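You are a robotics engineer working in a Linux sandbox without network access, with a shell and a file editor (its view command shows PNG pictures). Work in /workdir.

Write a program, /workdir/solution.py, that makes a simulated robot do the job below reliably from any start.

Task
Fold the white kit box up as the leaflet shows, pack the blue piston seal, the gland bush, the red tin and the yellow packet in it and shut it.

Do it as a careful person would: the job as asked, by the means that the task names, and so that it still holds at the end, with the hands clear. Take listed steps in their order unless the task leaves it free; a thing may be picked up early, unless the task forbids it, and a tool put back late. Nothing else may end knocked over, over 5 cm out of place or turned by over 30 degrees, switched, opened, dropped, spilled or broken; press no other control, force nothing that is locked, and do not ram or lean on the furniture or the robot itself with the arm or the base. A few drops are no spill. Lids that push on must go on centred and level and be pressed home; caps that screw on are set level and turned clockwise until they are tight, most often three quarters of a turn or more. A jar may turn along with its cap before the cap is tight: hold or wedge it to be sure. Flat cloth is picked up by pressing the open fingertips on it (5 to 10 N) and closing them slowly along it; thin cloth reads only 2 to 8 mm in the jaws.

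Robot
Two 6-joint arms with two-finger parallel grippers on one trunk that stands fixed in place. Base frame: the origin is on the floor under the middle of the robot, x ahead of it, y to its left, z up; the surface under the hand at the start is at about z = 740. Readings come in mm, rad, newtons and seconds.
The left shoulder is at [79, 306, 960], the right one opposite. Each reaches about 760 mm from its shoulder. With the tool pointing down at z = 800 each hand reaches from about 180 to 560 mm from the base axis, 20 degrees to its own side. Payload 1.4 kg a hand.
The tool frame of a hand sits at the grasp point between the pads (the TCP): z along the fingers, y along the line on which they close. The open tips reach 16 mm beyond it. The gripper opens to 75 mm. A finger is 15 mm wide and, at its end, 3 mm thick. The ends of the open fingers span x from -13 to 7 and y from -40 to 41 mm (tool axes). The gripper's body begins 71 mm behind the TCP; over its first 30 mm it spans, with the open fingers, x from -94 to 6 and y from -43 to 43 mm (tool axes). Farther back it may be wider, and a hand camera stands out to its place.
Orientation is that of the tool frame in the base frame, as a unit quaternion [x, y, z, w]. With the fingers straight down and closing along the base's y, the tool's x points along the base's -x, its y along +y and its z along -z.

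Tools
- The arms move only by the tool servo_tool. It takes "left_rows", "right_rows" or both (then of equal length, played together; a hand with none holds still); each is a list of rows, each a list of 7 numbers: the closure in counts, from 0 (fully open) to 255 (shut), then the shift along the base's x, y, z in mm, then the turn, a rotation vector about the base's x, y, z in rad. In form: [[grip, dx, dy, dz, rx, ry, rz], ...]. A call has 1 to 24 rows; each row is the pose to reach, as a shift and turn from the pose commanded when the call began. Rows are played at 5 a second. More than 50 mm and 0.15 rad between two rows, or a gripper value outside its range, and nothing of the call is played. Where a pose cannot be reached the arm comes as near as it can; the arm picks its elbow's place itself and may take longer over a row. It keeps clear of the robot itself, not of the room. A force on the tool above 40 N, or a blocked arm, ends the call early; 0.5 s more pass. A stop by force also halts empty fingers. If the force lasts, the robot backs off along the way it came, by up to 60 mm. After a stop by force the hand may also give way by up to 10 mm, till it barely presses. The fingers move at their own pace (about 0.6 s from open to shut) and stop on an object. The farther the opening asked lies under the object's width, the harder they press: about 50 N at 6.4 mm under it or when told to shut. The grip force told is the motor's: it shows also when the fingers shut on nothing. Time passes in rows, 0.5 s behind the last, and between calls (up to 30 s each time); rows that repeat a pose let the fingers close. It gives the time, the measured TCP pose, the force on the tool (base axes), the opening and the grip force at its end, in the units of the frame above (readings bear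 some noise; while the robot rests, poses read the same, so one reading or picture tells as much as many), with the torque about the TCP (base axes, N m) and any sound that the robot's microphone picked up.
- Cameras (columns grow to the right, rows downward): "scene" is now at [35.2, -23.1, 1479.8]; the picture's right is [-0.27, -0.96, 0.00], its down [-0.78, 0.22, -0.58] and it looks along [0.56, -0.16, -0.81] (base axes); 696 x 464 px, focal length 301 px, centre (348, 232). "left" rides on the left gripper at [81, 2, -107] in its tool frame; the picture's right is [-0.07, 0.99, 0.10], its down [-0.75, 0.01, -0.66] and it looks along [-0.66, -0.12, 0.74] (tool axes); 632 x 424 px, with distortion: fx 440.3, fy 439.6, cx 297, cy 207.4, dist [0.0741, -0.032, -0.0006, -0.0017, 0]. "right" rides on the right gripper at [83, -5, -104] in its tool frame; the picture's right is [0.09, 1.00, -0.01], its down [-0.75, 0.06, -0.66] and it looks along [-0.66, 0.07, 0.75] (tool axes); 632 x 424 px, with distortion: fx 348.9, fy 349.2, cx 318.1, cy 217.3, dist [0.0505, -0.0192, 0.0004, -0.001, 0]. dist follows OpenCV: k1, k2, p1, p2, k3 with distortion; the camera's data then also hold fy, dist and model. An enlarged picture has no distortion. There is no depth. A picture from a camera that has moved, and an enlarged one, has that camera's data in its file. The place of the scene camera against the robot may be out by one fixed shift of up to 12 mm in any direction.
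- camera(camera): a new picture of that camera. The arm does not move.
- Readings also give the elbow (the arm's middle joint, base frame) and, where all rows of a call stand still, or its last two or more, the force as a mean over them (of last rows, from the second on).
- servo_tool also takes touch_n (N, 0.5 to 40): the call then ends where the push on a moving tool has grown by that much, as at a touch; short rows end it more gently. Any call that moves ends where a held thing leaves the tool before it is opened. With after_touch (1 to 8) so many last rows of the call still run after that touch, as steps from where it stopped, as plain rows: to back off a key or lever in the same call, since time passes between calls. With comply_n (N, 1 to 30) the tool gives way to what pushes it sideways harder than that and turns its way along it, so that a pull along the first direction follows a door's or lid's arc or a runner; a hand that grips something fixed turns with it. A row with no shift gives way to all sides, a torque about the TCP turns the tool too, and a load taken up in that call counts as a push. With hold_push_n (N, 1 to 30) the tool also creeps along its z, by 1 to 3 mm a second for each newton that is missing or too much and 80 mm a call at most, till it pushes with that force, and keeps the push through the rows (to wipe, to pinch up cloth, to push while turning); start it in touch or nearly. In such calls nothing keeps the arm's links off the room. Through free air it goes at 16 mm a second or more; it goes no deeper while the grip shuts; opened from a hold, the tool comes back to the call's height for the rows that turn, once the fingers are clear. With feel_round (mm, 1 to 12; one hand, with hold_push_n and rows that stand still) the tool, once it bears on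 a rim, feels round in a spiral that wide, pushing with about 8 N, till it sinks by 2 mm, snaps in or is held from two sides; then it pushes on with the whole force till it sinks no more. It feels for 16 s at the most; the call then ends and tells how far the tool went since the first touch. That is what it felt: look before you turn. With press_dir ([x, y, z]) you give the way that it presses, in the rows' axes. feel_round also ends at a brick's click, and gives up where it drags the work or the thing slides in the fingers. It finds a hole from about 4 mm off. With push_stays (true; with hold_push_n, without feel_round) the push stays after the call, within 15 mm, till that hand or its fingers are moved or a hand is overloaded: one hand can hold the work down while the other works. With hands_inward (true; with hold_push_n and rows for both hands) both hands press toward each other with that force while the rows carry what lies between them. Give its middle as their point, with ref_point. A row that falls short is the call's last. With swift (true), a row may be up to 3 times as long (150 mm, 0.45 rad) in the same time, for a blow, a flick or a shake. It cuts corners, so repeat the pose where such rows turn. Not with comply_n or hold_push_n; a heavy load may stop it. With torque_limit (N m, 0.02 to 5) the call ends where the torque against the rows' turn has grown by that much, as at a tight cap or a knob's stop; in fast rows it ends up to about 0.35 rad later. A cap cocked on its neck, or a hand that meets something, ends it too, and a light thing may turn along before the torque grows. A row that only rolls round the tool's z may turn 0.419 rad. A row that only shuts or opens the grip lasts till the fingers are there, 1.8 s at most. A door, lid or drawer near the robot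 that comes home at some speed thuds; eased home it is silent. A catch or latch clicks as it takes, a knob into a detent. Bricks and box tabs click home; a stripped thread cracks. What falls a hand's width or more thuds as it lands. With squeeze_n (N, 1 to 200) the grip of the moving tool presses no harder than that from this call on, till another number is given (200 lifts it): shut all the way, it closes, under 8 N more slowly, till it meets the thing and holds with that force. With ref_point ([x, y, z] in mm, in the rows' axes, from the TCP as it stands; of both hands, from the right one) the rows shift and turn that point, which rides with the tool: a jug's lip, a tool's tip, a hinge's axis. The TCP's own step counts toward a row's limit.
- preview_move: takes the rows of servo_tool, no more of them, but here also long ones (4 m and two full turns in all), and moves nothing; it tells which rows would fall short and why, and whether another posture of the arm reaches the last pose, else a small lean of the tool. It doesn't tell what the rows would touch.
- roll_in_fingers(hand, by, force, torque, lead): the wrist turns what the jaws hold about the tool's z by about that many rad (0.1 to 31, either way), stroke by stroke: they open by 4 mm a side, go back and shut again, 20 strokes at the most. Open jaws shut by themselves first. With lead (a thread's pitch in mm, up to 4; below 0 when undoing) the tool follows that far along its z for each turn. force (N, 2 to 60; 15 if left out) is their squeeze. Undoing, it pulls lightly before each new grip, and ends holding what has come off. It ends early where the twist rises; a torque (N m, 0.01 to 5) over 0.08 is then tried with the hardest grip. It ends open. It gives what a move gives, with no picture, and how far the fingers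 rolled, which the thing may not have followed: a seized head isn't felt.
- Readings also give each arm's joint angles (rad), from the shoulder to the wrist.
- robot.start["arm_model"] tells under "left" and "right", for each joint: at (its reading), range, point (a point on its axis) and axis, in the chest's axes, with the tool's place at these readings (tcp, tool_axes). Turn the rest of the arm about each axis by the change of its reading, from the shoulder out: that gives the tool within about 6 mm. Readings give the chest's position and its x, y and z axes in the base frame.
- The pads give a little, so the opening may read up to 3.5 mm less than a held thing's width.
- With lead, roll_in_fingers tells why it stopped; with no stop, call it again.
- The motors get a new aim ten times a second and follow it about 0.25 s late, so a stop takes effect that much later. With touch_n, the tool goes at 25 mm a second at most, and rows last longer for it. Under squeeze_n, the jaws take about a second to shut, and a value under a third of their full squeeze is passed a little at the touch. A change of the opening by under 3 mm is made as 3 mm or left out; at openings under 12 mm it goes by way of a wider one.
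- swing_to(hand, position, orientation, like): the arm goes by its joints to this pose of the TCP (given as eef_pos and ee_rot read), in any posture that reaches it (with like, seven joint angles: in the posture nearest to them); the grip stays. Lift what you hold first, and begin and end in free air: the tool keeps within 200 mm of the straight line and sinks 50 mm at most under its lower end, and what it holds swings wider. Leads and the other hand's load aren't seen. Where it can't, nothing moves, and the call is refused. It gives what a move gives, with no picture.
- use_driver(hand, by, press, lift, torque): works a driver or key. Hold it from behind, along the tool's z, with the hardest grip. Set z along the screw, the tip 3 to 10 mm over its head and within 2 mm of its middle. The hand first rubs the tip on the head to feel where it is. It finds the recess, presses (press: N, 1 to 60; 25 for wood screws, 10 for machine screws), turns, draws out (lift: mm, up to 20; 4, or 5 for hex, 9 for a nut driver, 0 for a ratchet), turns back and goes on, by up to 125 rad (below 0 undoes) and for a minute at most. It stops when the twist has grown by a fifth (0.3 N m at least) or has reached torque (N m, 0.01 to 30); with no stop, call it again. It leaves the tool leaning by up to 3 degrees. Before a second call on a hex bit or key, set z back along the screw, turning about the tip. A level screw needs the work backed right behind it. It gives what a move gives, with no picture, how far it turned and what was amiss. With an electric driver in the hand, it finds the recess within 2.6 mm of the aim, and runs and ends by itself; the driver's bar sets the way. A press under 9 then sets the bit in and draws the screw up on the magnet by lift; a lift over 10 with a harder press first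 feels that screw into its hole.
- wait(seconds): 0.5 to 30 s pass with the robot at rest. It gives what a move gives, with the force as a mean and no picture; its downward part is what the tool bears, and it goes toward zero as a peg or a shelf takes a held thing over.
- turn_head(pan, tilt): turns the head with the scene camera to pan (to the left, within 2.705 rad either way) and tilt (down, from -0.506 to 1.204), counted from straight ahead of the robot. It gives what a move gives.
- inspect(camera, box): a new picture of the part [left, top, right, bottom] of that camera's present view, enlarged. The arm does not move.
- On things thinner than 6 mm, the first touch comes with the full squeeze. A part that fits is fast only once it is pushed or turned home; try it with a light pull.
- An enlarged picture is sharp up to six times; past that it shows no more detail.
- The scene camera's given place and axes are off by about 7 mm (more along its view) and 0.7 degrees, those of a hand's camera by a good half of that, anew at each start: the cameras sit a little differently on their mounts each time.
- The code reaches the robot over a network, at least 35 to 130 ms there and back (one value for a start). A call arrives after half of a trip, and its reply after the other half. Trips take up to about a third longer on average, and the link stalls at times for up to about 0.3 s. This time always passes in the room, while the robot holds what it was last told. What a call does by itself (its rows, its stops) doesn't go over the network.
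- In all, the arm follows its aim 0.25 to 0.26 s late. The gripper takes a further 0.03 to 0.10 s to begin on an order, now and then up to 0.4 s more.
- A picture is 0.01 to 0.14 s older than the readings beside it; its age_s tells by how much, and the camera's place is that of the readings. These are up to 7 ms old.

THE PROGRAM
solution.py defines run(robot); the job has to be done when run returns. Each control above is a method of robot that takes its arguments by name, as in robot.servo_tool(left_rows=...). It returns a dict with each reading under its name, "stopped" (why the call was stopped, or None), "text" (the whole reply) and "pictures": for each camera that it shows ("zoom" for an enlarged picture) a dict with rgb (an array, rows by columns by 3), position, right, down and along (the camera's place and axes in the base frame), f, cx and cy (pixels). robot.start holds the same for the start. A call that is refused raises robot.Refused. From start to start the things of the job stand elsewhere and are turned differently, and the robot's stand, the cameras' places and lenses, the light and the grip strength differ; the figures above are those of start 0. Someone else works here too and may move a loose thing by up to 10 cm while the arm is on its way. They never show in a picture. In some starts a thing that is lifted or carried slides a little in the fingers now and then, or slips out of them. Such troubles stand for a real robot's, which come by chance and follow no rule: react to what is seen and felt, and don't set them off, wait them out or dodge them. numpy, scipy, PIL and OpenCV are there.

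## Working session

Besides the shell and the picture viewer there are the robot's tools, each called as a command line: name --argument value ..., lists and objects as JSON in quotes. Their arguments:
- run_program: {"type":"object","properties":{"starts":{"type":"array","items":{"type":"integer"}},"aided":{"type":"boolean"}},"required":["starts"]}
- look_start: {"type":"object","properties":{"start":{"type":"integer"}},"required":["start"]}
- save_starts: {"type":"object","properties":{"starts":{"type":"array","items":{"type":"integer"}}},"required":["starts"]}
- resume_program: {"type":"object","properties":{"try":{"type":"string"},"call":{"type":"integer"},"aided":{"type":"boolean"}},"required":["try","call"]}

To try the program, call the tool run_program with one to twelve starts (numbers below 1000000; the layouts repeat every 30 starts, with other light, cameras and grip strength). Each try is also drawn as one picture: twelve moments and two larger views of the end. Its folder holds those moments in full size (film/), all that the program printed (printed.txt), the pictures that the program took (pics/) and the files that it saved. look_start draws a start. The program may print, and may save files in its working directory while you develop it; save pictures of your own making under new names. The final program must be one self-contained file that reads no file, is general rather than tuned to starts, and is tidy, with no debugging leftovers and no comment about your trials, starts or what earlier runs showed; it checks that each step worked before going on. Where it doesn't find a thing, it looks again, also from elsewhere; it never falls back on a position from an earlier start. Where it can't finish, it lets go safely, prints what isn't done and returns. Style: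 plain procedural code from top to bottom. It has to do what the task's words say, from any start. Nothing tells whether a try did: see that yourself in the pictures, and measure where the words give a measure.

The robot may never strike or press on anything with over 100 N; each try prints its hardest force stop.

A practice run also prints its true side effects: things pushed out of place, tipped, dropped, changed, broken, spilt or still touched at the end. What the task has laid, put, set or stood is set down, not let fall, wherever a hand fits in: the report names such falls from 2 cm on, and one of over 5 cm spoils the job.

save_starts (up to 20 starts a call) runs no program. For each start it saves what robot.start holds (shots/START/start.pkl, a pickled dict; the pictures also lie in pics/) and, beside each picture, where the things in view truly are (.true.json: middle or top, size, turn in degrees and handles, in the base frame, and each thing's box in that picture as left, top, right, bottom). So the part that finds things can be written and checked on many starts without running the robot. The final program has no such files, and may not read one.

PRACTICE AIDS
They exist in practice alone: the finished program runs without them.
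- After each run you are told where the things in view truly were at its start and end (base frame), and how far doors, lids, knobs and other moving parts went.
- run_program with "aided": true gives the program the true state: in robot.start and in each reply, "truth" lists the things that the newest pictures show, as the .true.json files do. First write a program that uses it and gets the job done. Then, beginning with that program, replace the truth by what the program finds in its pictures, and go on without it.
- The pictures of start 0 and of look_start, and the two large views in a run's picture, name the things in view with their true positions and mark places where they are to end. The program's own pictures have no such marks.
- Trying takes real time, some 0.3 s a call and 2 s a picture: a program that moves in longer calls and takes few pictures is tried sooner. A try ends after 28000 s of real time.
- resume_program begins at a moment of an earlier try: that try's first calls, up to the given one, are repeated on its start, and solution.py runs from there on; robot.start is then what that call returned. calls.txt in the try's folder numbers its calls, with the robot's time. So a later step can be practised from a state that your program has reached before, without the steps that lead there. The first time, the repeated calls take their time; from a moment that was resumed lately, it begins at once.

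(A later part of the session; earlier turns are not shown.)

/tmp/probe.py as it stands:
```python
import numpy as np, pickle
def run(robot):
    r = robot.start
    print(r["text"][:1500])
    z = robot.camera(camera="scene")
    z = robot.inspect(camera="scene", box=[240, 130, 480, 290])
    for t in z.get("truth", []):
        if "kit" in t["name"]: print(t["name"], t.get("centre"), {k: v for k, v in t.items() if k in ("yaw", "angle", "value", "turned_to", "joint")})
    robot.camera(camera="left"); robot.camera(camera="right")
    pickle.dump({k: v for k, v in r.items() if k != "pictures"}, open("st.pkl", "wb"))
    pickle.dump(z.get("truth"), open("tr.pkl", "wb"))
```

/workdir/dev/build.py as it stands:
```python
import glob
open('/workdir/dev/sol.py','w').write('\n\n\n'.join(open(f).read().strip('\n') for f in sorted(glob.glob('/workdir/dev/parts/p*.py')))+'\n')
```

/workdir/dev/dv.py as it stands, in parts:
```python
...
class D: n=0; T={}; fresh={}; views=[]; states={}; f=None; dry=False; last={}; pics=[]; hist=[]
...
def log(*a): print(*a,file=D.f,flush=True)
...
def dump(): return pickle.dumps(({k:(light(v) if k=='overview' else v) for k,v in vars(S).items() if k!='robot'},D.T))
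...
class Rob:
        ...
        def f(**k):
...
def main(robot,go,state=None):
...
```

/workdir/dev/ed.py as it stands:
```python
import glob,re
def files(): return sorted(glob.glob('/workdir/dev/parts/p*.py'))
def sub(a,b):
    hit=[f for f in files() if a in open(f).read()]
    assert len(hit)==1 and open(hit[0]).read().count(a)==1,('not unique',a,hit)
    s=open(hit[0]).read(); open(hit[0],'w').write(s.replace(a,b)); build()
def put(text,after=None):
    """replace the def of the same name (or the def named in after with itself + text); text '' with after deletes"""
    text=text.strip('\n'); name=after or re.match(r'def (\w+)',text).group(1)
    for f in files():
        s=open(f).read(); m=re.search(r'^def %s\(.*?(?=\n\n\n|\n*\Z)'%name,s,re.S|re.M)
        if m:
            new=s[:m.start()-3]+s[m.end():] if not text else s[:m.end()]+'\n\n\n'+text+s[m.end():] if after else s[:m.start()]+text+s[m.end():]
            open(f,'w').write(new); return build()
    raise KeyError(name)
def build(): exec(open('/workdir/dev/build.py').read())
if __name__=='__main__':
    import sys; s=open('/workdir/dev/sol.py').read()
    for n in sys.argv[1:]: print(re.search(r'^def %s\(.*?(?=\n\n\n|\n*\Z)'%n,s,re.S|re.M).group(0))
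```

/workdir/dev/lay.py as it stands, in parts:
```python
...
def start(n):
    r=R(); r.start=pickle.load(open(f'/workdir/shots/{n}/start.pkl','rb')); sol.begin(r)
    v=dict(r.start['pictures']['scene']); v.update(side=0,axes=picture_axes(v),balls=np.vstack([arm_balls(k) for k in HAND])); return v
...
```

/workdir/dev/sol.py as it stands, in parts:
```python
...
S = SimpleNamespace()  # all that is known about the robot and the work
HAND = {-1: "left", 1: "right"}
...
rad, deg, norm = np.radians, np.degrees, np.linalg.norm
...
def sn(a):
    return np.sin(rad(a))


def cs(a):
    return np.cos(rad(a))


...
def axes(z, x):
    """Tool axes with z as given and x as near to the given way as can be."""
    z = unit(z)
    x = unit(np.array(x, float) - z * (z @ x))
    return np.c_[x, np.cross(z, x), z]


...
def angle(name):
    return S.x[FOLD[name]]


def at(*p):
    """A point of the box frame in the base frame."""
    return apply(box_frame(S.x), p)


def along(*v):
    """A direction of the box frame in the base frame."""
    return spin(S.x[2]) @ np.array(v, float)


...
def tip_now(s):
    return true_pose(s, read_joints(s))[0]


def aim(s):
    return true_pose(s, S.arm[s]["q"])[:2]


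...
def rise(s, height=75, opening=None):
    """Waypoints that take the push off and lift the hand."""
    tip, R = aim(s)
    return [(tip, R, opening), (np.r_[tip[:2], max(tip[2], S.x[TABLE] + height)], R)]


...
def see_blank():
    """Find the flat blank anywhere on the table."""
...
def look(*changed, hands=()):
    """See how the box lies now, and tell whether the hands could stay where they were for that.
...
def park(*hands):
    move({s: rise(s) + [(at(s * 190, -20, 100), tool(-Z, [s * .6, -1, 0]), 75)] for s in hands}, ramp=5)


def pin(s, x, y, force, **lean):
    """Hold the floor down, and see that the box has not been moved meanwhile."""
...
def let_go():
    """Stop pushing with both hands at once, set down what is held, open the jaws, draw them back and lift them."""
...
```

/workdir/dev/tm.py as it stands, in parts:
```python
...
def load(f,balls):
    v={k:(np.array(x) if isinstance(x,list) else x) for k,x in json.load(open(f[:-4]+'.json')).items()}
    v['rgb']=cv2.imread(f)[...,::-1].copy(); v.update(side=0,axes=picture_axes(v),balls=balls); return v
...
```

```bash
cd /workdir && sed -n 1,45p runs/140_start243/log.txt | cut -c1-200; python3 dev/ed.py pin calibrate 2>/dev/null; for d in runs/133_* runs/127_* runs/125_* runs/128_*; do echo $d $(grep -h "^LIFT" $d/log.txt | head -8 | awk '{printf "%s:%s ", $2, $NF}'); done
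```

```text
5 blank 0.95 [ 426.3  -79.4 -111. ]
6 place [ 440. -120. -102.] [('y', [0.0, -3.0], 18.0), ('b', [2.0, -2.0], 18.0), ('r', [2.0, -3.0], 18.0), ('g', [-6.0, -1.0], 18.0)]
29 close r [ 0.  -4.4] [90.0, 18.0]
45 pick t36 [428, -78, -111, 0]  | r e[ 0 -2 -1] F[0 0 1] g45
61 put [ 324.  -324.  -155.2   18. ] [ 318. -320.  107.]
70 close y [ 11.9 -13.8] [0.0, 18.0]
86 pick t67 [428, -78, -111, 0]  | l e[ 0 -6 -4] F[0 0 1] g41
106 put [428.  168.  160.3  18. ] [415. 182. 161.]
116 close g [ 14.4 -24.2] [147.09, 18.0]
PRINT advance_blank: the gland bush is not in the jaws
144 blank 0.96 [ 426.2  -84.1 -111.4]
145 place [ 440. -120. -102.] [('y', [2.0, -7.0], 18.0), ('b', [-0.0, -6.0], 18.0), ('r', [0.0, -7.0], 18.0), ('g', [-3.0, -10.0], 18.0)]
150 close g [ 12.9 -11.5] [146.31, 18.0]
164 pick t135 [428, -78, -111, 0]  | l e[ 0 -1  1] F[ 0  1 -1] g39
188 put [428.  272.  175.6  18. ] [386. 286. -32.]
198 slide -90 [ 417.9 -111.8 -102. ]
200 blank 0.96 [ 420.4 -112.1 -105.7]
212 slide None [ 440.  -120.  -105.7]
214 blank 0.95 [ 449.6 -122.8 -106.8]
224 slide -90 [ 445.9 -137.1 -102. ]
226 blank 0.96 [ 448.1 -133.  -104.5]
238 slide None [ 440.  -120.  -104.5]
240 blank 0.94 [ 441.3 -121.5 -104.2]
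240 make_room t213 [-1.7 -6.5 -0.2  7.8]
278 calibrate t249 [-0.6 -6.  -0.8 -4.1]
281 look t254 0.95 [-1.9 -5.4 -0.8]
LIFT 10 10 12 14 2
297 look t265 0.96 [-1.8 -5.3 -0.8] L2/2
LIFT 12 10 14 26 28 101
315 look t276 0.89 [-2.  -5.9 -1. ] L57/57
349 look t298 0.59 [-1.  -5.6 -0.9] L93/91 LF-40/-39 LB-42/-39
354 look t308 0.95 [-0.9 -5.2 -0.9]
LIFT 10 2 5 11 15 21 7
374 look t320 0.93 [-1.  -5.5 -0.9] R7/7
LIFT 12 13 16 22 25 34 39
394 look t332 0.93 [-1.9 -5.5 -0.8] R31/31
430 look t354 0.87 [-1.7 -5.7 -0.8] R91/91 RF-39/-39 RB-38/-39
433 look t361 0.91 [-1.7 -5.4 -0.8]
453 look t388 0.85 [-1.9 -5.5 -0.5] R90/90 RF93/90 RB89/90
458 look t396 0.83 [-1.8 -5.8 -0.6]
478 look t424 0.69 [-1.8 -5.6 -0.5] L93/92 LF93/90 LB89/91
481 look t431 0.78 [-1.6 -6.  -0.6]
LIFT 11 3/1/1 3/3/2 4/6/5 5/10/9 7/14/13 5/32/15 1/15/-1
507 look t449 0.76 [-0.6 -6.3 -0.5] F-1/1 T14/15
510 look t455 0.80 [-0.6 -6.1 -0.5]
def pin(s, x, y, force, **lean):
    """Hold the floor down, and see that the box has not been moved meanwhile."""
    for _ in range(3):
        if S.arm[s]["push"].any() and norm(aim(s)[0] - at(x, y, 4)) < 8:
            return
        if -s * (aim(-s)[0] - at(0, 0, 0)) @ along(1, 0, 0) < 100:
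            park(-s)
        hold(s, x, y, force, **lean)
        look()
def calibrate():
    """Look at the blank from the postures of the work to come, to learn exactly where the fingertips are."""
    park(-1, 1)
    for x, y, height, inward, ahead, camera in [
            (125, -90, 60, 10, 0, 125), (125, -110, 50, 22, 12, 90), (75, -40, 45, 31, 12, 25),
            (90, 70, 70, 48, 18, 0), (95, 112, 50, 30, 20, 0), (130, -20, 70, 0, 0, 0)]:
        R = {s: tool([-s * sn(inward), sn(ahead), -cs(inward)], [s * sn(camera), -cs(camera), 0]) for s in HAND}
        move({s: [(at(s * x, y, height), R[s], 75)] for s in HAND})
        for s in HAND:
            if not steady(take(s)):
                see_blank()
    for s in HAND:
        feel_height(s)
runs/133_start207 10:9 12:72 10:9 12:84 11:-0/30/-1
runs/133_start208 10:40 10:1 12:36 11:0/28/4
runs/133_start209 10:6 12:70 10:8 12:48 11:1/-1/-0 12:20/31/15
runs/133_start211 10:10 12:42 10:8 12:40 11:0/16/-1 12:4/37/10
runs/133_start212 10:9 12:46 10:10 12:59 11:-0/58/21
runs/133_start213 10:5 12:62 10:7 12:44 11:-0/22/-1
runs/133_start215 10:10 12:60 10:7 12:44 11:1/-0/-0 12:2/37/16 13:-0/20/3
runs/133_start217 10:9 12:49 10:11 12:94 11:-0/30/-0
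runs/133_start218 10:9 12:72 10:10 12:86 11:-0/21/-1
runs/133_start221 10:11 12:40 10:8 12:81 11:0/-0/-0 12:0/34/3
runs/133_start229 10:38 10:44 11:-0/51/18
runs/133_start259 10:27 12:75 10:9 12:44 11:-0/29/-1
runs/127_start184 10:8 12:91 10:9 12:83 11:-0/15/-1 12:18/44/12
runs/127_start185 10:50 10:74 11:1/20/-1
runs/127_start187 10:10 12:81 10:7 12:66 11:-0/10/-1 12:17/36/14
runs/127_start188 10:8 12:58 10:10 12:40 11:1/15/1
runs/127_start189 10:8 12:49 10:73 11:0/33/-1
runs/127_start190 10:9 12:51 10:10 12:84 11:-0/18/-1 12:20/44/10
runs/127_start191 10:46 10:8 12:40 11:-0/32/-1
runs/127_start192 10:9 12:51 10:8 12:39 11:1/-1/-0 12:1/-1/-0 13:17/55/17
runs/127_start193 10:10 12:38 10:9 12:40 11:0/8/-1 12:0/50/14
runs/127_start194 10:9 12:38 10:8 12:37 11:-0/27/-1
runs/127_start195 10:5 12:49 10:7 12:49 11:1/-0/-0 12:35/24/13 13:91/8/2
runs/127_start197 10:10 12:51 10:10 12:74 11:1/17/1
runs/125_start170 10:8 12:39 10:8 12:74 11:0/12/0 12:19/43/13
runs/125_start173 10:6 12:48 10:8 12:38 11:0/13/2
runs/125_start174 10:51 10:10 12:38 11:1/-0/-0 12:5/47/20
runs/125_start175 10:9 12:65 10:8 12:48 11:1/15/3
runs/125_start176 10:6 12:38 10:41 11:0/-0/-0 12:1/-0/-0 13:1/21/0
runs/125_start178 10:9 12:99 10:8 12:60 11:-0/15/13
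runs/125_start179 10:8 12:78 10:11 12:72 11:-0/47/23
runs/125_start180 10:7 12:111 10:9 12:52 11:-0/22/1
runs/125_start181 10:8 12:62 10:10 12:38 11:1/-0/-0 12:1/-1/-0 13:-0/40/18
runs/125_start182 10:7 12:75 10:7 12:37 11:-0/23/4
runs/128_start150 10:41 10:47 11:1/-1/-0 12:1/24/-1
runs/128_start154 10:4 12:39 10:8 12:75 11:1/-1/-0 12:14/26/15
runs/128_start180 10:7 12:38 10:10 12:40
runs/128_start184 10:10 12:40 10:9 12:91 11:1/-0/-0 12:-0/15/-1 13:4/37/10
```

```bash
cd /workdir && cat > solution.py <<'EOF'
import pickle
def show(r):
    print({k: r[k] for k in r if k.startswith(("left_", "right_")) and ("pos" in k or "rot" in k or "force" in k or "joint" in k)})
    print([(t["name"], t.get("now"), t["centre"], t.get("yaw")) for t in r.get("truth", []) if t["name"] in ("white kit box", "white kit box left side")])
def run(robot):
    show(robot.start)
    a = robot.camera(camera="left")
    b = robot.inspect(camera="scene", box=[310, 170, 430, 250])
    c = robot.camera(camera="right")
    pickle.dump({k: v for k, v in robot.start.items() if k != "pictures"}, open("r.pkl", "wb"))
EOF
```

```text
(no output)
```

resume_program --try "139_start243" --call 237 --aided true

```text
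start 243: the program ran to its end; ended at 205 s after 3 calls; force stops 0; side effects: sk box is still touched; sk box left side is still touched; picture: runs/141_start243/film.png
truly, at the start (base frame, mm): white kit box middle [428.0, -78.0, 732.0], turned -111.0 degrees; blue piston seal middle [380.0, -400.0, 739.0], turned 100.0 degrees; white kit box inside top [429.0, -78.0, 733.0], turned -111.0 degrees; gland bush middle [646.0, 59.0, 740.0], turned -36.0 degrees; red tin middle [365.0, -248.0, 739.0], turned 91.0 degrees; yellow packet middle [439.0, 130.0, 739.0], turned -179.0 degrees; white kit box right side middle [388.0, -179.0, 732.0], turned to 0.0 degrees (shut 90.0, open 0.0); white kit box right front ear middle [296.0, -144.0, 732.0], turned to -0.0 degrees (shut 90.0, open 0.0); white kit box right back ear middle [478.0, -214.0, 732.0], turned to 0.0 degrees (shut 90.0, open 0.0); white kit box front wall middle [337.0, -43.0, 732.0], turned to -0.0 degrees (shut 90.0, open 0.0); white kit box wall top middle [313.0, -33.0, 732.0], turned to -0.0 degrees (shut 90.0, open 0.0); white kit box inner wall middle [289.0, -24.0, 732.0], turned to -0.0 degrees (shut 90.0, open 0.0); white kit box back wall middle [518.0, -112.0, 732.0], turned to -0.0 degrees (shut 90.0, open 0.0); white kit box right lid wing middle [570.0, -239.0, 732.0], turned to 0.0 degrees (shut 90.0, open 0.0); white kit box left side middle [467.0, 24.0, 732.0], turned to 0.0 degrees (shut 90.0, open 0.0); white kit box lid middle [603.0, -145.0, 732.0], turned to 0.0 degrees (shut 90.0, open 0.0)
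truly, at the end (base frame, mm): white kit box middle [448.0, -122.0, 732.0], turned -105.0 degrees; blue piston seal middle [380.0, -400.0, 739.0], turned 100.0 degrees; white kit box inside top [449.0, -122.0, 733.0], turned -105.0 degrees; red tin middle [317.0, -318.0, 739.0], turned 110.0 degrees; yellow packet middle [410.0, 191.0, 739.0], turned 161.0 degrees; white kit box left side middle [475.0, -16.0, 732.0], turned to 0.0 degrees (shut 90.0, open 0.0); white kit box right side middle [420.0, -228.0, 732.0], turned to 0.0 degrees (shut 90.0, open 0.0); white kit box left back ear middle [568.0, -41.0, 732.0], turned to 0.0 degrees (shut 90.0, open 0.0); white kit box front wall middle [354.0, -98.0, 732.0], turned to 0.0 degrees (shut 90.0, open 0.0); white kit box back wall middle [541.0, -146.0, 732.0], turned to 0.0 degrees (shut 90.0, open 0.0); white kit box left front ear middle [379.0, 9.0, 732.0], turned to 0.2 degrees (shut 90.0, open 0.0); white kit box wall top middle [329.0, -91.0, 732.0], turned to 0.0 degrees (shut 90.0, open 0.0); white kit box right front ear middle [324.0, -202.0, 732.0], turned to 0.0 degrees (shut 90.0, open 0.0); white kit box right back ear middle [513.0, -251.0, 732.0], turned to 0.0 degrees (shut 90.0, open 0.0); white kit box inner wall middle [304.0, -85.0, 732.0], turned to 0.0 degrees (shut 90.0, open 0.0); white kit box left lid wing middle [658.0, -74.0, 732.0], turned to 0.0 degrees (shut 90.0, open 0.0)
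truly, parts that move: white kit box right side turns from 90 (shut) to 0 (open) degrees: 0 at the start, 0 to 0 on the way, 0 at the end; white kit box right front ear turns from 90 (shut) to 0 (open) degrees: -0 at the start, -0 to -0 on the way, 0 at the end; white kit box right back ear turns from 90 (shut) to 0 (open) degrees: 0 at the start, 0 to 0 on the way, 0 at the end; white kit box front wall turns from 90 (shut) to 0 (open) degrees: -0 at the start, -0 to -0 on the way, 0 at the end; white kit box wall top turns from 90 (shut) to 0 (open) degrees: -0 at the start, -0 to -0 on the way, 0 at the end; white kit box inner wall turns from 90 (shut) to 0 (open) degrees: -0 at the start, -0 to -0 on the way, 0 at the end; white kit box back wall turns from 90 (shut) to 0 (open) degrees: -0 at the start, -0 to -0 on the way, 0 at the end; white kit box right lid wing turns from 90 (shut) to 0 (open) degrees: 0 at the start, 0 to 0 on the way, 0 at the end
{'left_eef_pos': [468.7, -9.9, 758.3], 'left_ee_rot': [0.119, 0.99, -0.08, 0.008], 'left_wrist_force': [3.7, 8.5, 5.1], 'left_gripper_force': 4.1, 'left_joint angles': [0.576, 1.412, 0.0, 0.414, 1.23, 1.435, 0.342], 'right_eef_pos': [431.1, -144.5, 739.5], 'right_ee_rot': [0.042, 0.944, 0.294, 0.144], 'right_wrist_force': [-0.2, -3.6, 25.8], 'right_gripper_force': 37.1, 'right_joint angles': [0.157, 0.728, 0.0, 2.063, -0.099, 1.058, 0.367]}
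[('white kit box', None, [448.0, -122.0, 732.0], -105.0), ('white kit box left side', 0.0, [475.0, -16.0, 732.0], None)]
```

```bash
cd /workdir && cp solution.py dev/probe.py && cp dev/good_139.py solution.py && ls runs/141_start243/pics | grep png | tail -5; python3 - <<'EOF'
import glob,cv2,numpy as np
fs=sorted(glob.glob('/workdir/runs/141_start243/pics/*.png'))[-3:]
cv2.imwrite('/tmp/a.png',np.hstack([cv2.resize(cv2.imread(f),(632,424)) for f in fs]))
EOF
python3 dev/ed.py feel_height steady look | cut -c1-130
python3 - <<'EOF'
import pickle
for n,st,r in pickle.load(open('/workdir/runs/140_start243/hist.pkl','rb')):
    if 258<=n<=315: print(n,st[-4:],r['left_eef_pos'],r['left_ee_rot'],r['left_wrist_force'],r['left_joint angles'],[t.get('now') for t in r.get('truth',[]) if t['name'].endswith('left side')])
EOF
```

```text
267_left.png
268_zoom.png
269_right.png
def feel_height(s):
    """Touch the card with upright fingertips, to learn how high they truly are."""
    def height(x):
        return true_pose(s, read_joints(s), x)[0][2] - x[TABLE]

    for _ in range(2):
        R = tool(-Z, [s * .3, -1, 0])
        go(s, *[(at(s * 110, 0, z), R, 0) for z in (25, 15, 8, 3)], *[(at(s * 110, 0, 3), R, 0, -9 * Z)] * 2, speed=20)
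        J = np.array([(height(S.x + d) - height(S.x)) / .01 for d in .01 * np.eye(len(S.x))])
        gain, miss = S.cov @ J / (J @ S.cov @ J + .5), 2.4 - height(S.x)
        S.x, S.cov = S.x + gain * miss, S.cov - np.outer(gain, J @ S.cov)
        if abs(miss) < 3:
            break
    park(s)
def steady(view):
    """Take a hand's view of the box into the estimate, first seeking how the camera is truly turned."""
    s, (eye, _) = view["side"], camera_pose(view, S.x)
    wide = 9 if S.cov[ARM[s], ARM[s]][5, 5] > 3 else 3
    turns = np.stack(np.meshgrid(*[np.linspace(-wide, wide, 15)] * 3), -1).reshape(-1, 3)
    motions = np.array([about(eye, turn) for turn in turns])
    best = motions[support(view, S.x, wide * 1.2, motions).argmax()]
    P = visible_edges(view, S.x, *camera_pose(view, S.x))[1][::6]
    if len(P) < 8:
        return False
    seen, x = project(view, *camera_pose(view, S.x), apply(best, P)), S.x
    for _ in range(3):
        u = project(view, *camera_pose(view, x), P)
        J = np.array([(project(view, *camera_pose(view, x + d), P) - u).ravel() / .01 for d in .01 * np.eye(len(x))])
        miss = (seen - u).ravel() + (x - S.x) @ J
        x = S.x + S.cov @ J @ np.linalg.solve(J.T @ S.cov @ J + 400 * np.eye(u.size), miss)
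    x, cov, share = refine([view], S.x, S.cov, (14, 10, 7, 4, 2, 1.2, 1.2), x)
    if share > .55:
        S.x, S.cov = x, cov
    return share > .55
def look(*changed, hands=()):
    """See how the box lies now, and tell whether the hands could stay where they were for that.

    For each fold that may have moved much, changed holds its name and its lowest and highest angle.
    """
    rocks = {S.x[ROCK], .88 * S.x[ROCK]}
    if fit_box(changed, hands, rocks, 24, 12, 4) or fit_box(changed, hands, rocks, 128, 32, 8):
        return True
    let_go()
    clear_view(-1, 1)
    if not fit_box(changed, (), {k * angle("back") * (angle("back") > 10) for k in (0, .88, 1)}, 160, 48, 8):
        raise Stuck("the box is not to be seen")
    return False
258 ['go', 'run', 'calibrate'] [536.0, -32.1, 802.1] [0.029, 0.921, -0.385, 0.053] [-2.3, 0.9, 0.4] [0.4, 1.255, 0.0, 0.766, 0.66, 0.895, 0.501] [0.1]
262 ['go', 'run', 'calibrate'] [572.1, -40.1, 795.6] [0.053, 0.95, -0.266, 0.155] [-2.2, 1.6, 0.1] [0.463, 1.396, 0.0, 0.403, 0.815, 1.215, 0.449] [0.1]
266 ['go', 'run', 'calibrate'] [450.4, 25.4, 821.5] [0.126, 0.992, 0.024, -0.001] [-2.7, 2.0, -0.2] [0.597, 1.288, 0.0, 0.415, 1.464, 1.611, 0.344] [0.1]
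270 ['run', 'calibrate', 'feel_height', 'go'] [465.3, 0.0, 756.8] [0.268, 0.963, 0.009, 0.037] [-2.4, 1.9, 9.9] [0.642, 1.419, 0.0, 0.394, 1.265, 1.614, 0.098] [-0.0]
272 ['run', 'calibrate', 'feel_height', 'go'] [465.8, 0.6, 756.1] [0.27, 0.962, 0.007, 0.04] [1.2, -0.2, 10.1] [0.641, 1.386, 0.0, 0.463, 1.223, 1.613, 0.094] [-0.0]
274 ['run', 'calibrate', 'feel_height', 'park'] [460.7, 85.7, 853.5] [0.387, 0.921, 0.024, -0.03] [4.6, -2.8, 0.1] [0.531, 1.15, 0.0, 0.574, 1.484, 1.609, -0.264] [-0.0]
276 ['run', 'calibrate', 'feel_height', 'go'] [460.4, 86.1, 853.0] [0.387, 0.921, 0.023, -0.031] [3.0, -1.9, -0.8] [0.531, 1.15, 0.0, 0.576, 1.484, 1.609, -0.264] [-0.0]
278 ['run', 'calibrate', 'feel_height', 'park'] [460.5, 86.1, 852.8] [0.387, 0.921, 0.024, -0.032] [3.6, -2.4, -0.3] [0.531, 1.15, 0.0, 0.576, 1.484, 1.609, -0.264] [-0.0]
280 ['lift_side', 'pin', 'hold', 'go'] [460.5, 86.1, 852.8] [0.387, 0.921, 0.024, -0.032] [2.6, -1.8, -0.5] [0.531, 1.15, 0.0, 0.578, 1.484, 1.609, -0.264] [0.0]
283 ['attempt', 'lift_side', 'lift_edge', 'go'] [468.6, 8.5, 758.1] [0.117, 0.992, -0.056, -0.006] [2.5, 0.3, 5.6] [0.557, 1.429, 0.0, 0.379, 1.295, 1.464, 0.325] [0.0]
285 ['attempt', 'lift_side', 'lift_edge', 'go'] [466.2, -3.0, 758.1] [0.115, 0.991, -0.075, -0.001] [6.3, 7.7, 7.1] [0.567, 1.391, 0.0, 0.461, 1.227, 1.435, 0.34] [-0.0]
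287 ['attempt', 'lift_side', 'lift_edge', 'go'] [465.4, -5.2, 766.9] [0.115, 0.99, -0.076, -0.001] [-1.7, 13.3, 0.0] [0.571, 1.389, 0.0, 0.429, 1.258, 1.435, 0.344] [10.0]
289 ['attempt', 'lift_side', 'lift_edge', 'go'] [465.4, -5.1, 768.9] [0.117, 0.991, -0.072, 0.002] [6.5, 8.5, -1.2] [0.574, 1.382, 0.0, 0.433, 1.258, 1.443, 0.344] [11.7]
291 ['attempt', 'lift_side', 'lift_edge', 'go'] [465.3, -5.8, 771.1] [0.116, 0.991, -0.072, 0.003] [5.7, 10.1, -2.0] [0.576, 1.377, 0.0, 0.436, 1.258, 1.443, 0.346] [14.3]
293 ['attempt', 'lift_side', 'lift_edge', 'go'] [440.8, -81.3, 805.4] [0.143, 0.972, -0.184, 0.008] [2.6, -3.0, -0.9] [0.66, 1.344, 0.0, 0.403, 1.192, 1.258, 0.401] [1.6]
295 ['put_side_up', 'attempt', 'lift_side', 'go'] [468.6, 22.9, 799.8] [0.117, 0.991, -0.063, 0.002] [1.8, -0.3, -0.5] [0.531, 1.237, 0.0, 0.602, 1.248, 1.456, 0.298] [1.6]
299 ['attempt', 'lift_side', 'lift_edge', 'go'] [465.5, 9.6, 757.6] [0.117, 0.992, -0.053, -0.01] [-4.7, 3.1, 4.7] [0.559, 1.407, 0.0, 0.431, 1.276, 1.466, 0.325] [1.6]
301 ['attempt', 'lift_side', 'lift_edge', 'go'] [463.2, -3.4, 758.7] [0.114, 0.991, -0.072, -0.006] [6.6, 8.4, 5.8] [0.571, 1.398, 0.0, 0.447, 1.246, 1.436, 0.346] [1.6]
303 ['attempt', 'lift_side', 'lift_edge', 'go'] [462.0, -4.8, 765.9] [0.115, 0.991, -0.071, -0.007] [-1.7, 14.1, 0.2] [0.574, 1.403, 0.0, 0.407, 1.281, 1.436, 0.347] [9.7]
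305 ['attempt', 'lift_side', 'lift_edge', 'go'] [463.0, -5.5, 769.6] [0.116, 0.991, -0.072, -0.001] [8.3, 8.8, -2.5] [0.576, 1.368, 0.0, 0.461, 1.251, 1.442, 0.347] [14.3]
307 ['attempt', 'lift_side', 'lift_edge', 'go'] [461.1, -8.0, 777.9] [0.119, 0.99, -0.071, 0.0] [-1.1, 12.5, 0.7] [0.585, 1.367, 0.0, 0.431, 1.281, 1.443, 0.349] [26.5]
309 ['attempt', 'lift_side', 'lift_edge', 'go'] [461.5, -8.5, 778.8] [0.117, 0.991, -0.071, 0.003] [7.8, 9.6, 1.4] [0.585, 1.353, 0.0, 0.454, 1.265, 1.447, 0.354] [28.4]
311 ['attempt', 'lift_side', 'lift_edge', 'go'] [450.0, -46.3, 792.5] [0.129, 0.985, -0.116, 0.008] [-1.3, 7.1, 0.5] [0.634, 1.361, 0.0, 0.393, 1.26, 1.375, 0.386] [100.8]
313 ['put_side_up', 'attempt', 'lift_side', 'go'] [469.2, 23.2, 799.6] [0.116, 0.991, -0.062, -0.002] [6.1, -3.7, -1.2] [0.531, 1.265, 0.0, 0.55, 1.283, 1.456, 0.3] [56.9]
```

View /tmp/a.png

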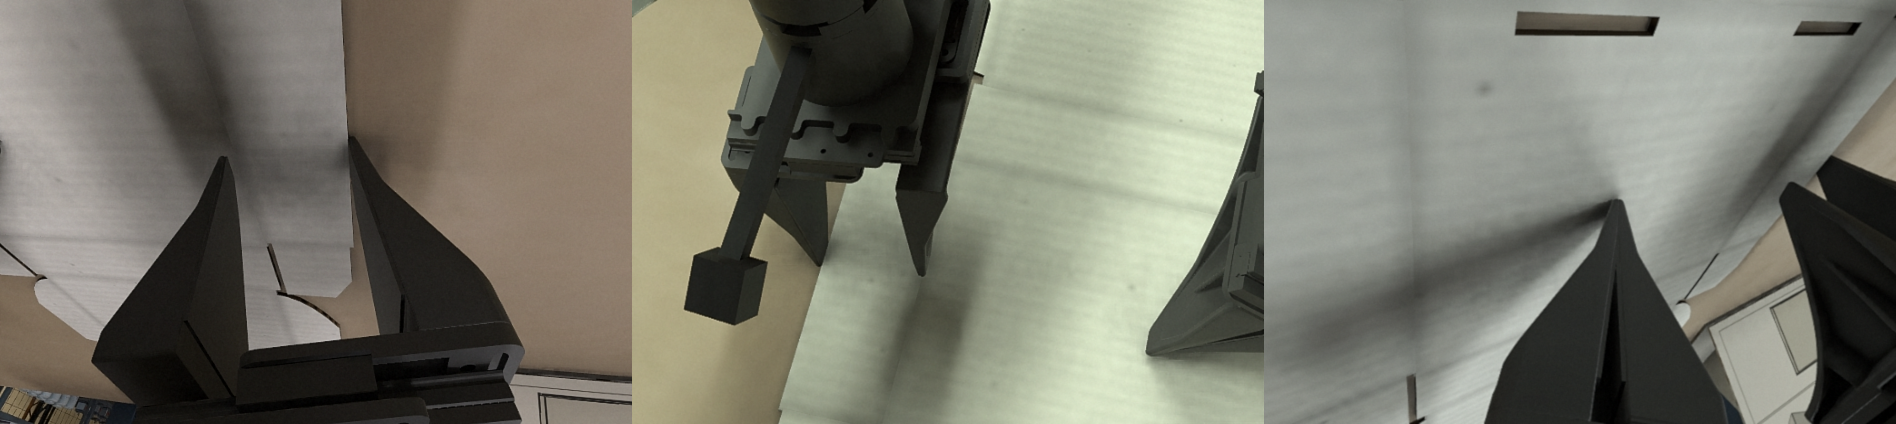

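```bash
cd /workdir && cat > dev/le.py <<'EOF'
"""experiments on the edge lift; exec'd in sol's namespace"""
import dv
def lift2(s, inward, down=3, tilt=9, up=180, lean=0, y=0, ramp=8):
    crease, out, length, camera, fold = (s * 86.5, y, 0), (s, 0, 0), 44.5, (0, -1, 0), angle(("side", s))
    pin(-s, -s * 15, 0, 26, out=38, ahead=8, turn=10, brace=(s * 4, 0))
    def arc(a):
        return cs(a) * out + sn(a) * Z
    now = lambda: dv.D.T[HAND[s] + ' side']['now']
    out = along(*out)
    R = axes(-arc(90 - tilt) - sn(lean) * along(*camera), along(*camera))
    edge = at(*crease) - 22 * arc(-tilt) + length * arc(fold) - min(8, length * sn(fold)) * Z
    dn = down * (length * sn(fold) < 8) * Z
    go(s, *rise(s), *[(edge + 11 * out + z * Z, R, 44) for z in (75, 20, 12, 6)], (edge + 7 * out, R),
       (edge + 7 * out, R, 44, -dn))
    go(s, (edge, R, 44, -dn - inward * arc(fold)))
    origin, upward = np.r_[tip_now(s)[:2], edge[2] + 2] - length * arc(fold), up / length
    o = ['z%.1f' % (tip_now(s) - edge)[2], '%.0f' % now()]
    for _ in range(20):
        go(s, (origin + length * arc(fold), R, 44, upward * arc(fold + 90) - inward * arc(fold)), ramp=ramp)
        way = tip_now(s) - origin
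        before, fold = fold, deg(np.arctan2(way[2], way @ out))
        o.append('%.0f(%.0f)' % (now(), fold))
        upward += 1.5 * (length * sn(fold - before) < 3)
        if norm(way) < length - 12 or fold > 38:
            break
    tip, R = tip_now(s), aim(s)[1]
    go(s, (tip + along(s * 5, 0, 0), R), (at(s * 130, 0, 50), R), ramp=6)
    dv.log('EXP', s, dict(i=inward, d=down, t=tilt, u=up, l=lean, y=y), *o, '=> %.0f' % now())
    look((("side", s), -2, 60), hands=[s])
    return now()
def prep():
    S.unsure = {-1, 1}
    let_go()
    park(-1, 1)
    see_blank()
def series(s, *variants):
    for v in variants:
        try:
            if lift2(s, **v) > 5:
                break
        except Stuck as e:
            dv.log('EXP stuck', e); let_go(); look()
EOF
cat > dev/le.sh <<'EOF'
#!/bin/bash
cat > /workdir/solution.py <<EOT
import sys; sys.path.insert(0,'/workdir/dev')
import sol,dv
from dv import *
def run(robot): main(robot,go,('${2:-140_start243}',${3:-281}))
def go():
    exec(open('/workdir/dev/le.py').read(),vars(sol)); exec("""$1""",vars(sol))
    D.f.flush(); print(''.join(l for l in open('log.txt') if l.startswith(('EXP','STOP','SHORT'))))
EOT
EOF
chmod +x dev/le.sh; python3 dev/ed.py let_go park hold attempt | cut -c1-130; dev/le.sh 'prep(); series(-1,*[dict(inward=i) for i in (10,12,8,14,10,12)])'
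```

```text
def let_go():
    """Stop pushing with both hands at once, set down what is held, open the jaws, draw them back and lift them."""
    for s in HAND:
        try:
            pushing = {k: [aim(k)] for k in HAND if S.arm[k]["push"].any()}
            if pushing:
                move(pushing, ramp=6)
            (tip, R), name = aim(s), S.held.pop(s, None)
            if name and gap(s) > 20:
                if from_box()[cells(tip)] > 0 or tip[2] > S.x[TABLE] + 56:
                    tip = np.r_[bare_spot(name, tip[:2]), max(tip[2], S.x[TABLE] + 42)]
                    go(s, *rise(s, 42), (tip, R), speed=15)
                tip = above(*tip[:2], 8)
                go(s, (tip, R), speed=12)
            go(s, *[(tip, R, min(75, gap(s) + 14))] * 3, (tip - 40 * R[:, 2], R), speed=15, ramp=6, squeeze_n=200)
            go(s, *rise(s, 90), speed=15)
            command_afresh(s)
        except (Stuck, S.robot.Refused) as trouble:
            print("while letting go:", trouble)
def park(*hands):
    move({s: rise(s) + [(at(s * 190, -20, 100), tool(-Z, [s * .6, -1, 0]), 75)] for s in hands}, ramp=5)
def hold(s, x, y, force, out=31, ahead=12, turn=25, brace=(0, 0)):
    """Pin the card to the table with shut fingertips."""
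    R = tool([-s * sn(out), sn(ahead), -cs(out)], [s * sn(turn), -cs(turn), 0])
    go(s, *rise(s), *[(at(x, y, z), R, 0) for z in (75, 20, 10, 4)], (at(x, y, 4), R, 0, along(*brace, -force)), ramp=5)
def attempt(action, *arguments):
    """Do an action and tell whether it ran to its end; if not, let go, so that it can be tried again."""
    try:
        action(*arguments)
        return True
    except (Stuck, S.robot.Refused) as trouble:
        print(f"{action.__name__}: {trouble}")
        let_go()
        return False
```

resume_program --try "139_start243" --call 233 --aided true

```text
start 243: the program ran to its end; ended at 279 s after 110 calls; force stops 0; side effects: sk box is still touched; picture: runs/142_start243/film.png
truly, at the start (base frame, mm): white kit box middle [428.0, -78.0, 732.0], turned -111.0 degrees; blue piston seal middle [380.0, -400.0, 739.0], turned 100.0 degrees; white kit box inside top [429.0, -78.0, 733.0], turned -111.0 degrees; gland bush middle [646.0, 59.0, 740.0], turned -36.0 degrees; red tin middle [365.0, -248.0, 739.0], turned 91.0 degrees; yellow packet middle [439.0, 130.0, 739.0], turned -179.0 degrees; white kit box right side middle [388.0, -179.0, 732.0], turned to 0.0 degrees (shut 90.0, open 0.0); white kit box right front ear middle [296.0, -144.0, 732.0], turned to -0.0 degrees (shut 90.0, open 0.0); white kit box right back ear middle [478.0, -214.0, 732.0], turned to 0.0 degrees (shut 90.0, open 0.0); white kit box front wall middle [337.0, -43.0, 732.0], turned to -0.0 degrees (shut 90.0, open 0.0); white kit box wall top middle [313.0, -33.0, 732.0], turned to -0.0 degrees (shut 90.0, open 0.0); white kit box inner wall middle [289.0, -24.0, 732.0], turned to -0.0 degrees (shut 90.0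, open 0.0); white kit box back wall middle [518.0, -112.0, 732.0], turned to -0.0 degrees (shut 90.0, open 0.0); white kit box right lid wing middle [570.0, -239.0, 732.0], turned to 0.0 degrees (shut 90.0, open 0.0); white kit box left side middle [467.0, 24.0, 732.0], turned to 0.0 degrees (shut 90.0, open 0.0); white kit box lid middle [603.0, -145.0, 732.0], turned to 0.0 degrees (shut 90.0, open 0.0)
truly, at the end (base frame, mm): white kit box middle [447.0, -121.0, 732.0], turned -105.0 degrees; blue piston seal middle [380.0, -400.0, 739.0], turned 100.0 degrees; white kit box inside top [449.0, -121.0, 733.0], turned -105.0 degrees; red tin middle [317.0, -318.0, 739.0], turned 110.0 degrees; yellow packet middle [410.0, 191.0, 739.0], turned 161.0 degrees; white kit box left side middle [475.0, -15.0, 732.0], turned to 1.5 degrees (shut 90.0, open 0.0); white kit box right side middle [420.0, -226.0, 732.0], turned to 0.0 degrees (shut 90.0, open 0.0); white kit box front wall middle [354.0, -96.0, 732.0], turned to 0.0 degrees (shut 90.0, open 0.0); white kit box back wall middle [541.0, -145.0, 732.0], turned to 0.0 degrees (shut 90.0, open 0.0); white kit box left back ear middle [568.0, -40.0, 732.0], turned to 0.0 degrees (shut 90.0, open 0.0); white kit box left front ear middle [379.0, 10.0, 733.0], turned to 0.1 degrees (shut 90.0, open 0.0); white kit box wall top middle [329.0, -90.0, 732.0], turned to 0.0 degrees (shut 90.0, open 0.0); white kit box right front ear middle [324.0, -201.0, 732.0], turned to 0.0 degrees (shut 90.0, open 0.0); white kit box right back ear middle [513.0, -250.0, 732.0], turned to 0.0 degrees (shut 90.0, open 0.0); white kit box inner wall middle [304.0, -83.0, 732.0], turned to -0.0 degrees (shut 90.0, open 0.0); white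 kit box lid middle [629.0, -168.0, 732.0], turned to -0.0 degrees (shut 90.0, open 0.0)
truly, parts that move: white kit box right side turns from 90 (shut) to 0 (open) degrees: 0 at the start, 0 to 0 on the way, 0 at the end; white kit box right front ear turns from 90 (shut) to 0 (open) degrees: -0 at the start, -0 to -0 on the way, 0 at the end; white kit box right back ear turns from 90 (shut) to 0 (open) degrees: 0 at the start, 0 to 0 on the way, 0 at the end; white kit box front wall turns from 90 (shut) to 0 (open) degrees: -0 at the start, -0 to -0 on the way, 0 at the end; white kit box wall top turns from 90 (shut) to 0 (open) degrees: -0 at the start, -0 to -0 on the way, 0 at the end; white kit box inner wall turns from 90 (shut) to 0 (open) degrees: -0 at the start, -0 to -0 on the way, -0 at the end; white kit box back wall turns from 90 (shut) to 0 (open) degrees: -0 at the start, -0 to -0 on the way, 0 at the end; white kit box right lid wing turns from 90 (shut) to 0 (open) degrees: 0 at the start, 0 to 0 on the way, 0 at the end
EXP -1 {'i': 10, 'd': 3, 't': 9, 'u': 180, 'l': 0, 'y': 0} z3.2 0 8(12) 10(14) 0(128) => 0
EXP -1 {'i': 12, 'd': 3, 't': 9, 'u': 180, 'l': 0, 'y': 0} z4.1 -0 1(5) 10(15) 0(70) => 0
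EXP -1 {'i': 8, 'd': 3, 't': 9, 'u': 180, 'l': 0, 'y': 0} z3.7 0 1(4) 7(11) 10(14) 0(119) => 0
EXP -1 {'i': 14, 'd': 3, 't': 9, 'u': 180, 'l': 0, 'y': 0} z4.2 -0 1(5) 13(17) 14(18) 0(146) => 0
EXP -1 {'i': 10, 'd': 3, 't': 9, 'u': 180, 'l': 0, 'y': 0} z3.4 0 4(8) 12(15) 1(106) => 1
EXP -1 {'i': 12, 'd': 3, 't': 9, 'u': 180, 'l': 0, 'y': 0} z3.5 0 8(12) 13(18) 16(21) 2(133) => 2
```

```bash
cd /workdir; dev/le.sh 'prep(); series(-1,*[dict(inward=i,down=7) for i in (10,12,14)],*[dict(inward=i,tilt=15) for i in (10,12,14)]); series(1,*[dict(inward=i,down=7) for i in (10,12,14)])'
```

```text
(no output)
```

resume_program --try "139_start243" --call 233 --aided true

```text
start 243: the program ran to its end; ended at 302 s after 135 calls; force stops 0; side effects: sk box is still touched; picture: runs/143_start243/film.png
truly, at the start (base frame, mm): white kit box middle [428.0, -78.0, 732.0], turned -111.0 degrees; blue piston seal middle [380.0, -400.0, 739.0], turned 100.0 degrees; white kit box inside top [429.0, -78.0, 733.0], turned -111.0 degrees; gland bush middle [646.0, 59.0, 740.0], turned -36.0 degrees; red tin middle [365.0, -248.0, 739.0], turned 91.0 degrees; yellow packet middle [439.0, 130.0, 739.0], turned -179.0 degrees; white kit box right side middle [388.0, -179.0, 732.0], turned to 0.0 degrees (shut 90.0, open 0.0); white kit box right front ear middle [296.0, -144.0, 732.0], turned to -0.0 degrees (shut 90.0, open 0.0); white kit box right back ear middle [478.0, -214.0, 732.0], turned to 0.0 degrees (shut 90.0, open 0.0); white kit box front wall middle [337.0, -43.0, 732.0], turned to -0.0 degrees (shut 90.0, open 0.0); white kit box wall top middle [313.0, -33.0, 732.0], turned to -0.0 degrees (shut 90.0, open 0.0); white kit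 box inner wall middle [289.0, -24.0, 732.0], turned to -0.0 degrees (shut 90.0, open 0.0); white kit box back wall middle [518.0, -112.0, 732.0], turned to -0.0 degrees (shut 90.0, open 0.0); white kit box right lid wing middle [570.0, -239.0, 732.0], turned to 0.0 degrees (shut 90.0, open 0.0); white kit box left side middle [467.0, 24.0, 732.0], turned to 0.0 degrees (shut 90.0, open 0.0); white kit box lid middle [603.0, -145.0, 732.0], turned to 0.0 degrees (shut 90.0, open 0.0)
truly, at the end (base frame, mm): white kit box middle [448.0, -121.0, 732.0], turned -105.0 degrees; blue piston seal middle [380.0, -400.0, 739.0], turned 100.0 degrees; white kit box inside top [449.0, -122.0, 733.0], turned -105.0 degrees; red tin middle [317.0, -318.0, 739.0], turned 110.0 degrees; yellow packet middle [410.0, 191.0, 739.0], turned 161.0 degrees; white kit box right side middle [420.0, -227.0, 735.0], turned to 7.4 degrees (shut 90.0, open 0.0); white kit box left side middle [475.0, -16.0, 732.0], turned to 0.2 degrees (shut 90.0, open 0.0); white kit box front wall middle [354.0, -97.0, 732.0], turned to 0.0 degrees (shut 90.0, open 0.0); white kit box back wall middle [541.0, -146.0, 732.0], turned to 0.0 degrees (shut 90.0, open 0.0); white kit box right front ear middle [324.0, -201.0, 735.0], turned to 0.0 degrees (shut 90.0, open 0.0); white kit box right back ear middle [513.0, -251.0, 735.0], turned to 0.0 degrees (shut 90.0, open 0.0); white kit box wall top middle [329.0, -90.0, 732.0], turned to 0.0 degrees (shut 90.0, open 0.0); white kit box left front ear middle [379.0, 9.0, 732.0], turned to 0.1 degrees (shut 90.0, open 0.0); white kit box left back ear middle [568.0, -40.0, 732.0], turned to 0.0 degrees (shut 90.0, open 0.0); white kit box inner wall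 middle [304.0, -84.0, 732.0], turned to -0.0 degrees (shut 90.0, open 0.0); white kit box lid middle [630.0, -169.0, 732.0], turned to -0.0 degrees (shut 90.0, open 0.0)
truly, parts that move: white kit box right side turns from 90 (shut) to 0 (open) degrees: 0 at the start, 0 to 25.3 on the way, 7.4 at the end; white kit box right front ear turns from 90 (shut) to 0 (open) degrees: -0 at the start, -0 to -0 on the way, 0 at the end; white kit box right back ear turns from 90 (shut) to 0 (open) degrees: 0 at the start, 0 to 0 on the way, 0 at the end; white kit box front wall turns from 90 (shut) to 0 (open) degrees: -0 at the start, -0 to -0 on the way, 0 at the end; white kit box wall top turns from 90 (shut) to 0 (open) degrees: -0 at the start, -0 to -0 on the way, 0 at the end; white kit box inner wall turns from 90 (shut) to 0 (open) degrees: -0 at the start, -0 to -0 on the way, -0 at the end; white kit box back wall turns from 90 (shut) to 0 (open) degrees: -0 at the start, -0 to -0 on the way, 0 at the end; white kit box right lid wing turns from 90 (shut) to 0 (open) degrees: 0 at the start, 0 to 0 on the way, 0 at the end
EXP -1 {'i': 10, 'd': 7, 't': 9, 'u': 180, 'l': 0, 'y': 0} z2.8 -0 0(4) 9(13) 0(128) => 0
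EXP -1 {'i': 12, 'd': 7, 't': 9, 'u': 180, 'l': 0, 'y': 0} z3.5 -0 0(4) 10(15) -0(127) => -0
EXP -1 {'i': 14, 'd': 7, 't': 9, 'u': 180, 'l': 0, 'y': 0} z3.3 -0 0(4) 8(12) 0(142) => 0
EXP -1 {'i': 10, 'd': 3, 't': 15, 'u': 180, 'l': 0, 'y': 0} z3.7 0 0(5) 8(12) 10(15) 0(126) => 0
EXP -1 {'i': 12, 'd': 3, 't': 15, 'u': 180, 'l': 0, 'y': 0} z3.7 -0 0(4) 10(14) 15(19) 14(18) 0(134) => 0
EXP -1 {'i': 14, 'd': 3, 't': 15, 'u': 180, 'l': 0, 'y': 0} z3.8 0 3(8) 0(62) => 0
EXP 1 {'i': 10, 'd': 7, 't': 9, 'u': 180, 'l': 0, 'y': 0} z1.6 -0 3(5) 8(10) 11(13) 13(16) 17(20) 25(28) 7(119) => 7
```

```bash
cd /workdir && dev/le.sh 'prep(); series(-1,*[dict(inward=i,tilt=15) for i in (10,12,14)],*[dict(inward=i,lean=5) for i in (10,12,14)]); series(1,*[dict(inward=i,tilt=15) for i in (10,12,14)])'
```

```text
(no output)
```

resume_program --try "139_start243" --call 233 --aided true

```text
start 243: the program ran to its end; ended at 302 s after 141 calls; force stops 0; side effects: sk box is still touched; picture: runs/144_start243/film.png
truly, at the start (base frame, mm): white kit box middle [428.0, -78.0, 732.0], turned -111.0 degrees; blue piston seal middle [380.0, -400.0, 739.0], turned 100.0 degrees; white kit box inside top [429.0, -78.0, 733.0], turned -111.0 degrees; gland bush middle [646.0, 59.0, 740.0], turned -36.0 degrees; red tin middle [365.0, -248.0, 739.0], turned 91.0 degrees; yellow packet middle [439.0, 130.0, 739.0], turned -179.0 degrees; white kit box right side middle [388.0, -179.0, 732.0], turned to 0.0 degrees (shut 90.0, open 0.0); white kit box right front ear middle [296.0, -144.0, 732.0], turned to -0.0 degrees (shut 90.0, open 0.0); white kit box right back ear middle [478.0, -214.0, 732.0], turned to 0.0 degrees (shut 90.0, open 0.0);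 white kit box front wall middle [337.0, -43.0, 732.0], turned to -0.0 degrees (shut 90.0, open 0.0); white kit box wall top middle [313.0, -33.0, 732.0], turned to -0.0 degrees (shut 90.0, open 0.0); white kit box inner wall middle [289.0, -24.0, 732.0], turned to -0.0 degrees (shut 90.0, open 0.0); white kit box back wall middle [518.0, -112.0, 732.0], turned to -0.0 degrees (shut 90.0, open 0.0); white kit box right lid wing middle [570.0, -239.0, 732.0], turned to 0.0 degrees (shut 90.0, open 0.0); white kit box left side middle [467.0, 24.0, 732.0], turned to 0.0 degrees (shut 90.0, open 0.0); white kit box lid middle [603.0, -145.0, 732.0], turned to 0.0 degrees (shut 90.0, open 0.0)
truly, at the end (base frame, mm): white kit box middle [448.0, -122.0, 732.0], turned -105.0 degrees; blue piston seal middle [380.0, -400.0, 739.0], turned 100.0 degrees; white kit box inside top [450.0, -122.0, 733.0], turned -105.0 degrees; red tin middle [317.0, -318.0, 739.0], turned 110.0 degrees; yellow packet middle [410.0, 191.0, 739.0], turned 161.0 degrees; white kit box right side middle [420.0, -228.0, 732.0], turned to 0.1 degrees (shut 90.0, open 0.0); white kit box left side middle [474.0, -25.0, 750.0], turned to 53.7 degrees (shut 90.0, open 0.0); white kit box front wall middle [354.0, -97.0, 732.0], turned to 0.0 degrees (shut 90.0, open 0.0); white kit box back wall middle [542.0, -147.0, 732.0], turned to 0.0 degrees (shut 90.0, open 0.0); white kit box right front ear middle [324.0, -202.0, 732.0], turned to 0.0 degrees (shut 90.0, open 0.0); white kit box right back ear middle [513.0, -252.0, 732.0], turned to 0.0 degrees (shut 90.0, open 0.0); white kit box left front ear middle [377.0, 0.0, 750.0], turned to 0.1 degrees (shut 90.0, open 0.0); white kit box wall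 top middle [329.0, -91.0, 732.0], turned to 0.0 degrees (shut 90.0, open 0.0); white kit box left back ear middle [566.0, -50.0, 750.0], turned to 0.0 degrees (shut 90.0, open 0.0); white kit box inner wall middle [305.0, -84.0, 732.0], turned to -0.0 degrees (shut 90.0, open 0.0); white kit box lid middle [630.0, -170.0, 732.0], turned to -0.0 degrees (shut 90.0, open 0.0)
truly, parts that move: white kit box right side turns from 90 (shut) to 0 (open) degrees: 0 at the start, 0 to 12.2 on the way, 0.1 at the end; white kit box right front ear turns from 90 (shut) to 0 (open) degrees: -0 at the start, -0 to -0 on the way, 0 at the end; white kit box right back ear turns from 90 (shut) to 0 (open) degrees: 0 at the start, 0 to 0 on the way, 0 at the end; white kit box front wall turns from 90 (shut) to 0 (open) degrees: -0 at the start, -0 to -0 on the way, 0 at the end; white kit box wall top turns from 90 (shut) to 0 (open) degrees: -0 at the start, -0 to -0 on the way, 0 at the end; white kit box inner wall turns from 90 (shut) to 0 (open) degrees: -0 at the start, -0 to -0 on the way, -0 at the end; white kit box back wall turns from 90 (shut) to 0 (open) degrees: -0 at the start, -0 to -0 on the way, 0 at the end; white kit box right lid wing turns from 90 (shut) to 0 (open) degrees: 0 at the start, 0 to 0 on the way, 0 at the end
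EXP -1 {'i': 10, 'd': 3, 't': 15, 'u': 180, 'l': 0, 'y': 0} z3.6 0 2(6) 8(13) 0(127) => 0
EXP -1 {'i': 12, 'd': 3, 't': 15, 'u': 180, 'l': 0, 'y': 0} z4.3 0 0(4) 8(12) 0(71) => 0
EXP -1 {'i': 14, 'd': 3, 't': 15, 'u': 180, 'l': 0, 'y': 0} z3.6 0 1(6) 10(15) 15(20) 15(20) 18(23) 3(137) => 3
EXP -1 {'i': 10, 'd': 3, 't': 9, 'u': 180, 'l': 5, 'y': 0} z3.1 2 8(12) 13(17) 14(17) 25(29) 28(31) 61(61) => 54
EXP 1 {'i': 10, 'd': 3, 't': 15, 'u': 180, 'l': 0, 'y': 0} z2.8 -0 5(7) 7(10) 0(100) => 0
EXP 1 {'i': 12, 'd': 3, 't': 15, 'u': 180, 'l': 0, 'y': 0} z3.1 -0 4(7) 8(12) 12(16) 0(118) => 0
EXP 1 {'i': 14, 'd': 3, 't': 15, 'u': 180, 'l': 0, 'y': 0} z3.1 -0 3(7) 5(9) 11(15) 10(19) 0(126) => 0
```

```bash
cd /workdir; dev/le.sh 'prep(); series(-1,*[dict(inward=i,lean=5) for i in (10,12,14)],*[dict(inward=i,lean=-5) for i in (10,12,14)]); series(1,*[dict(inward=i,lean=5) for i in (10,12,14)])'
```

```text
(no output)
```

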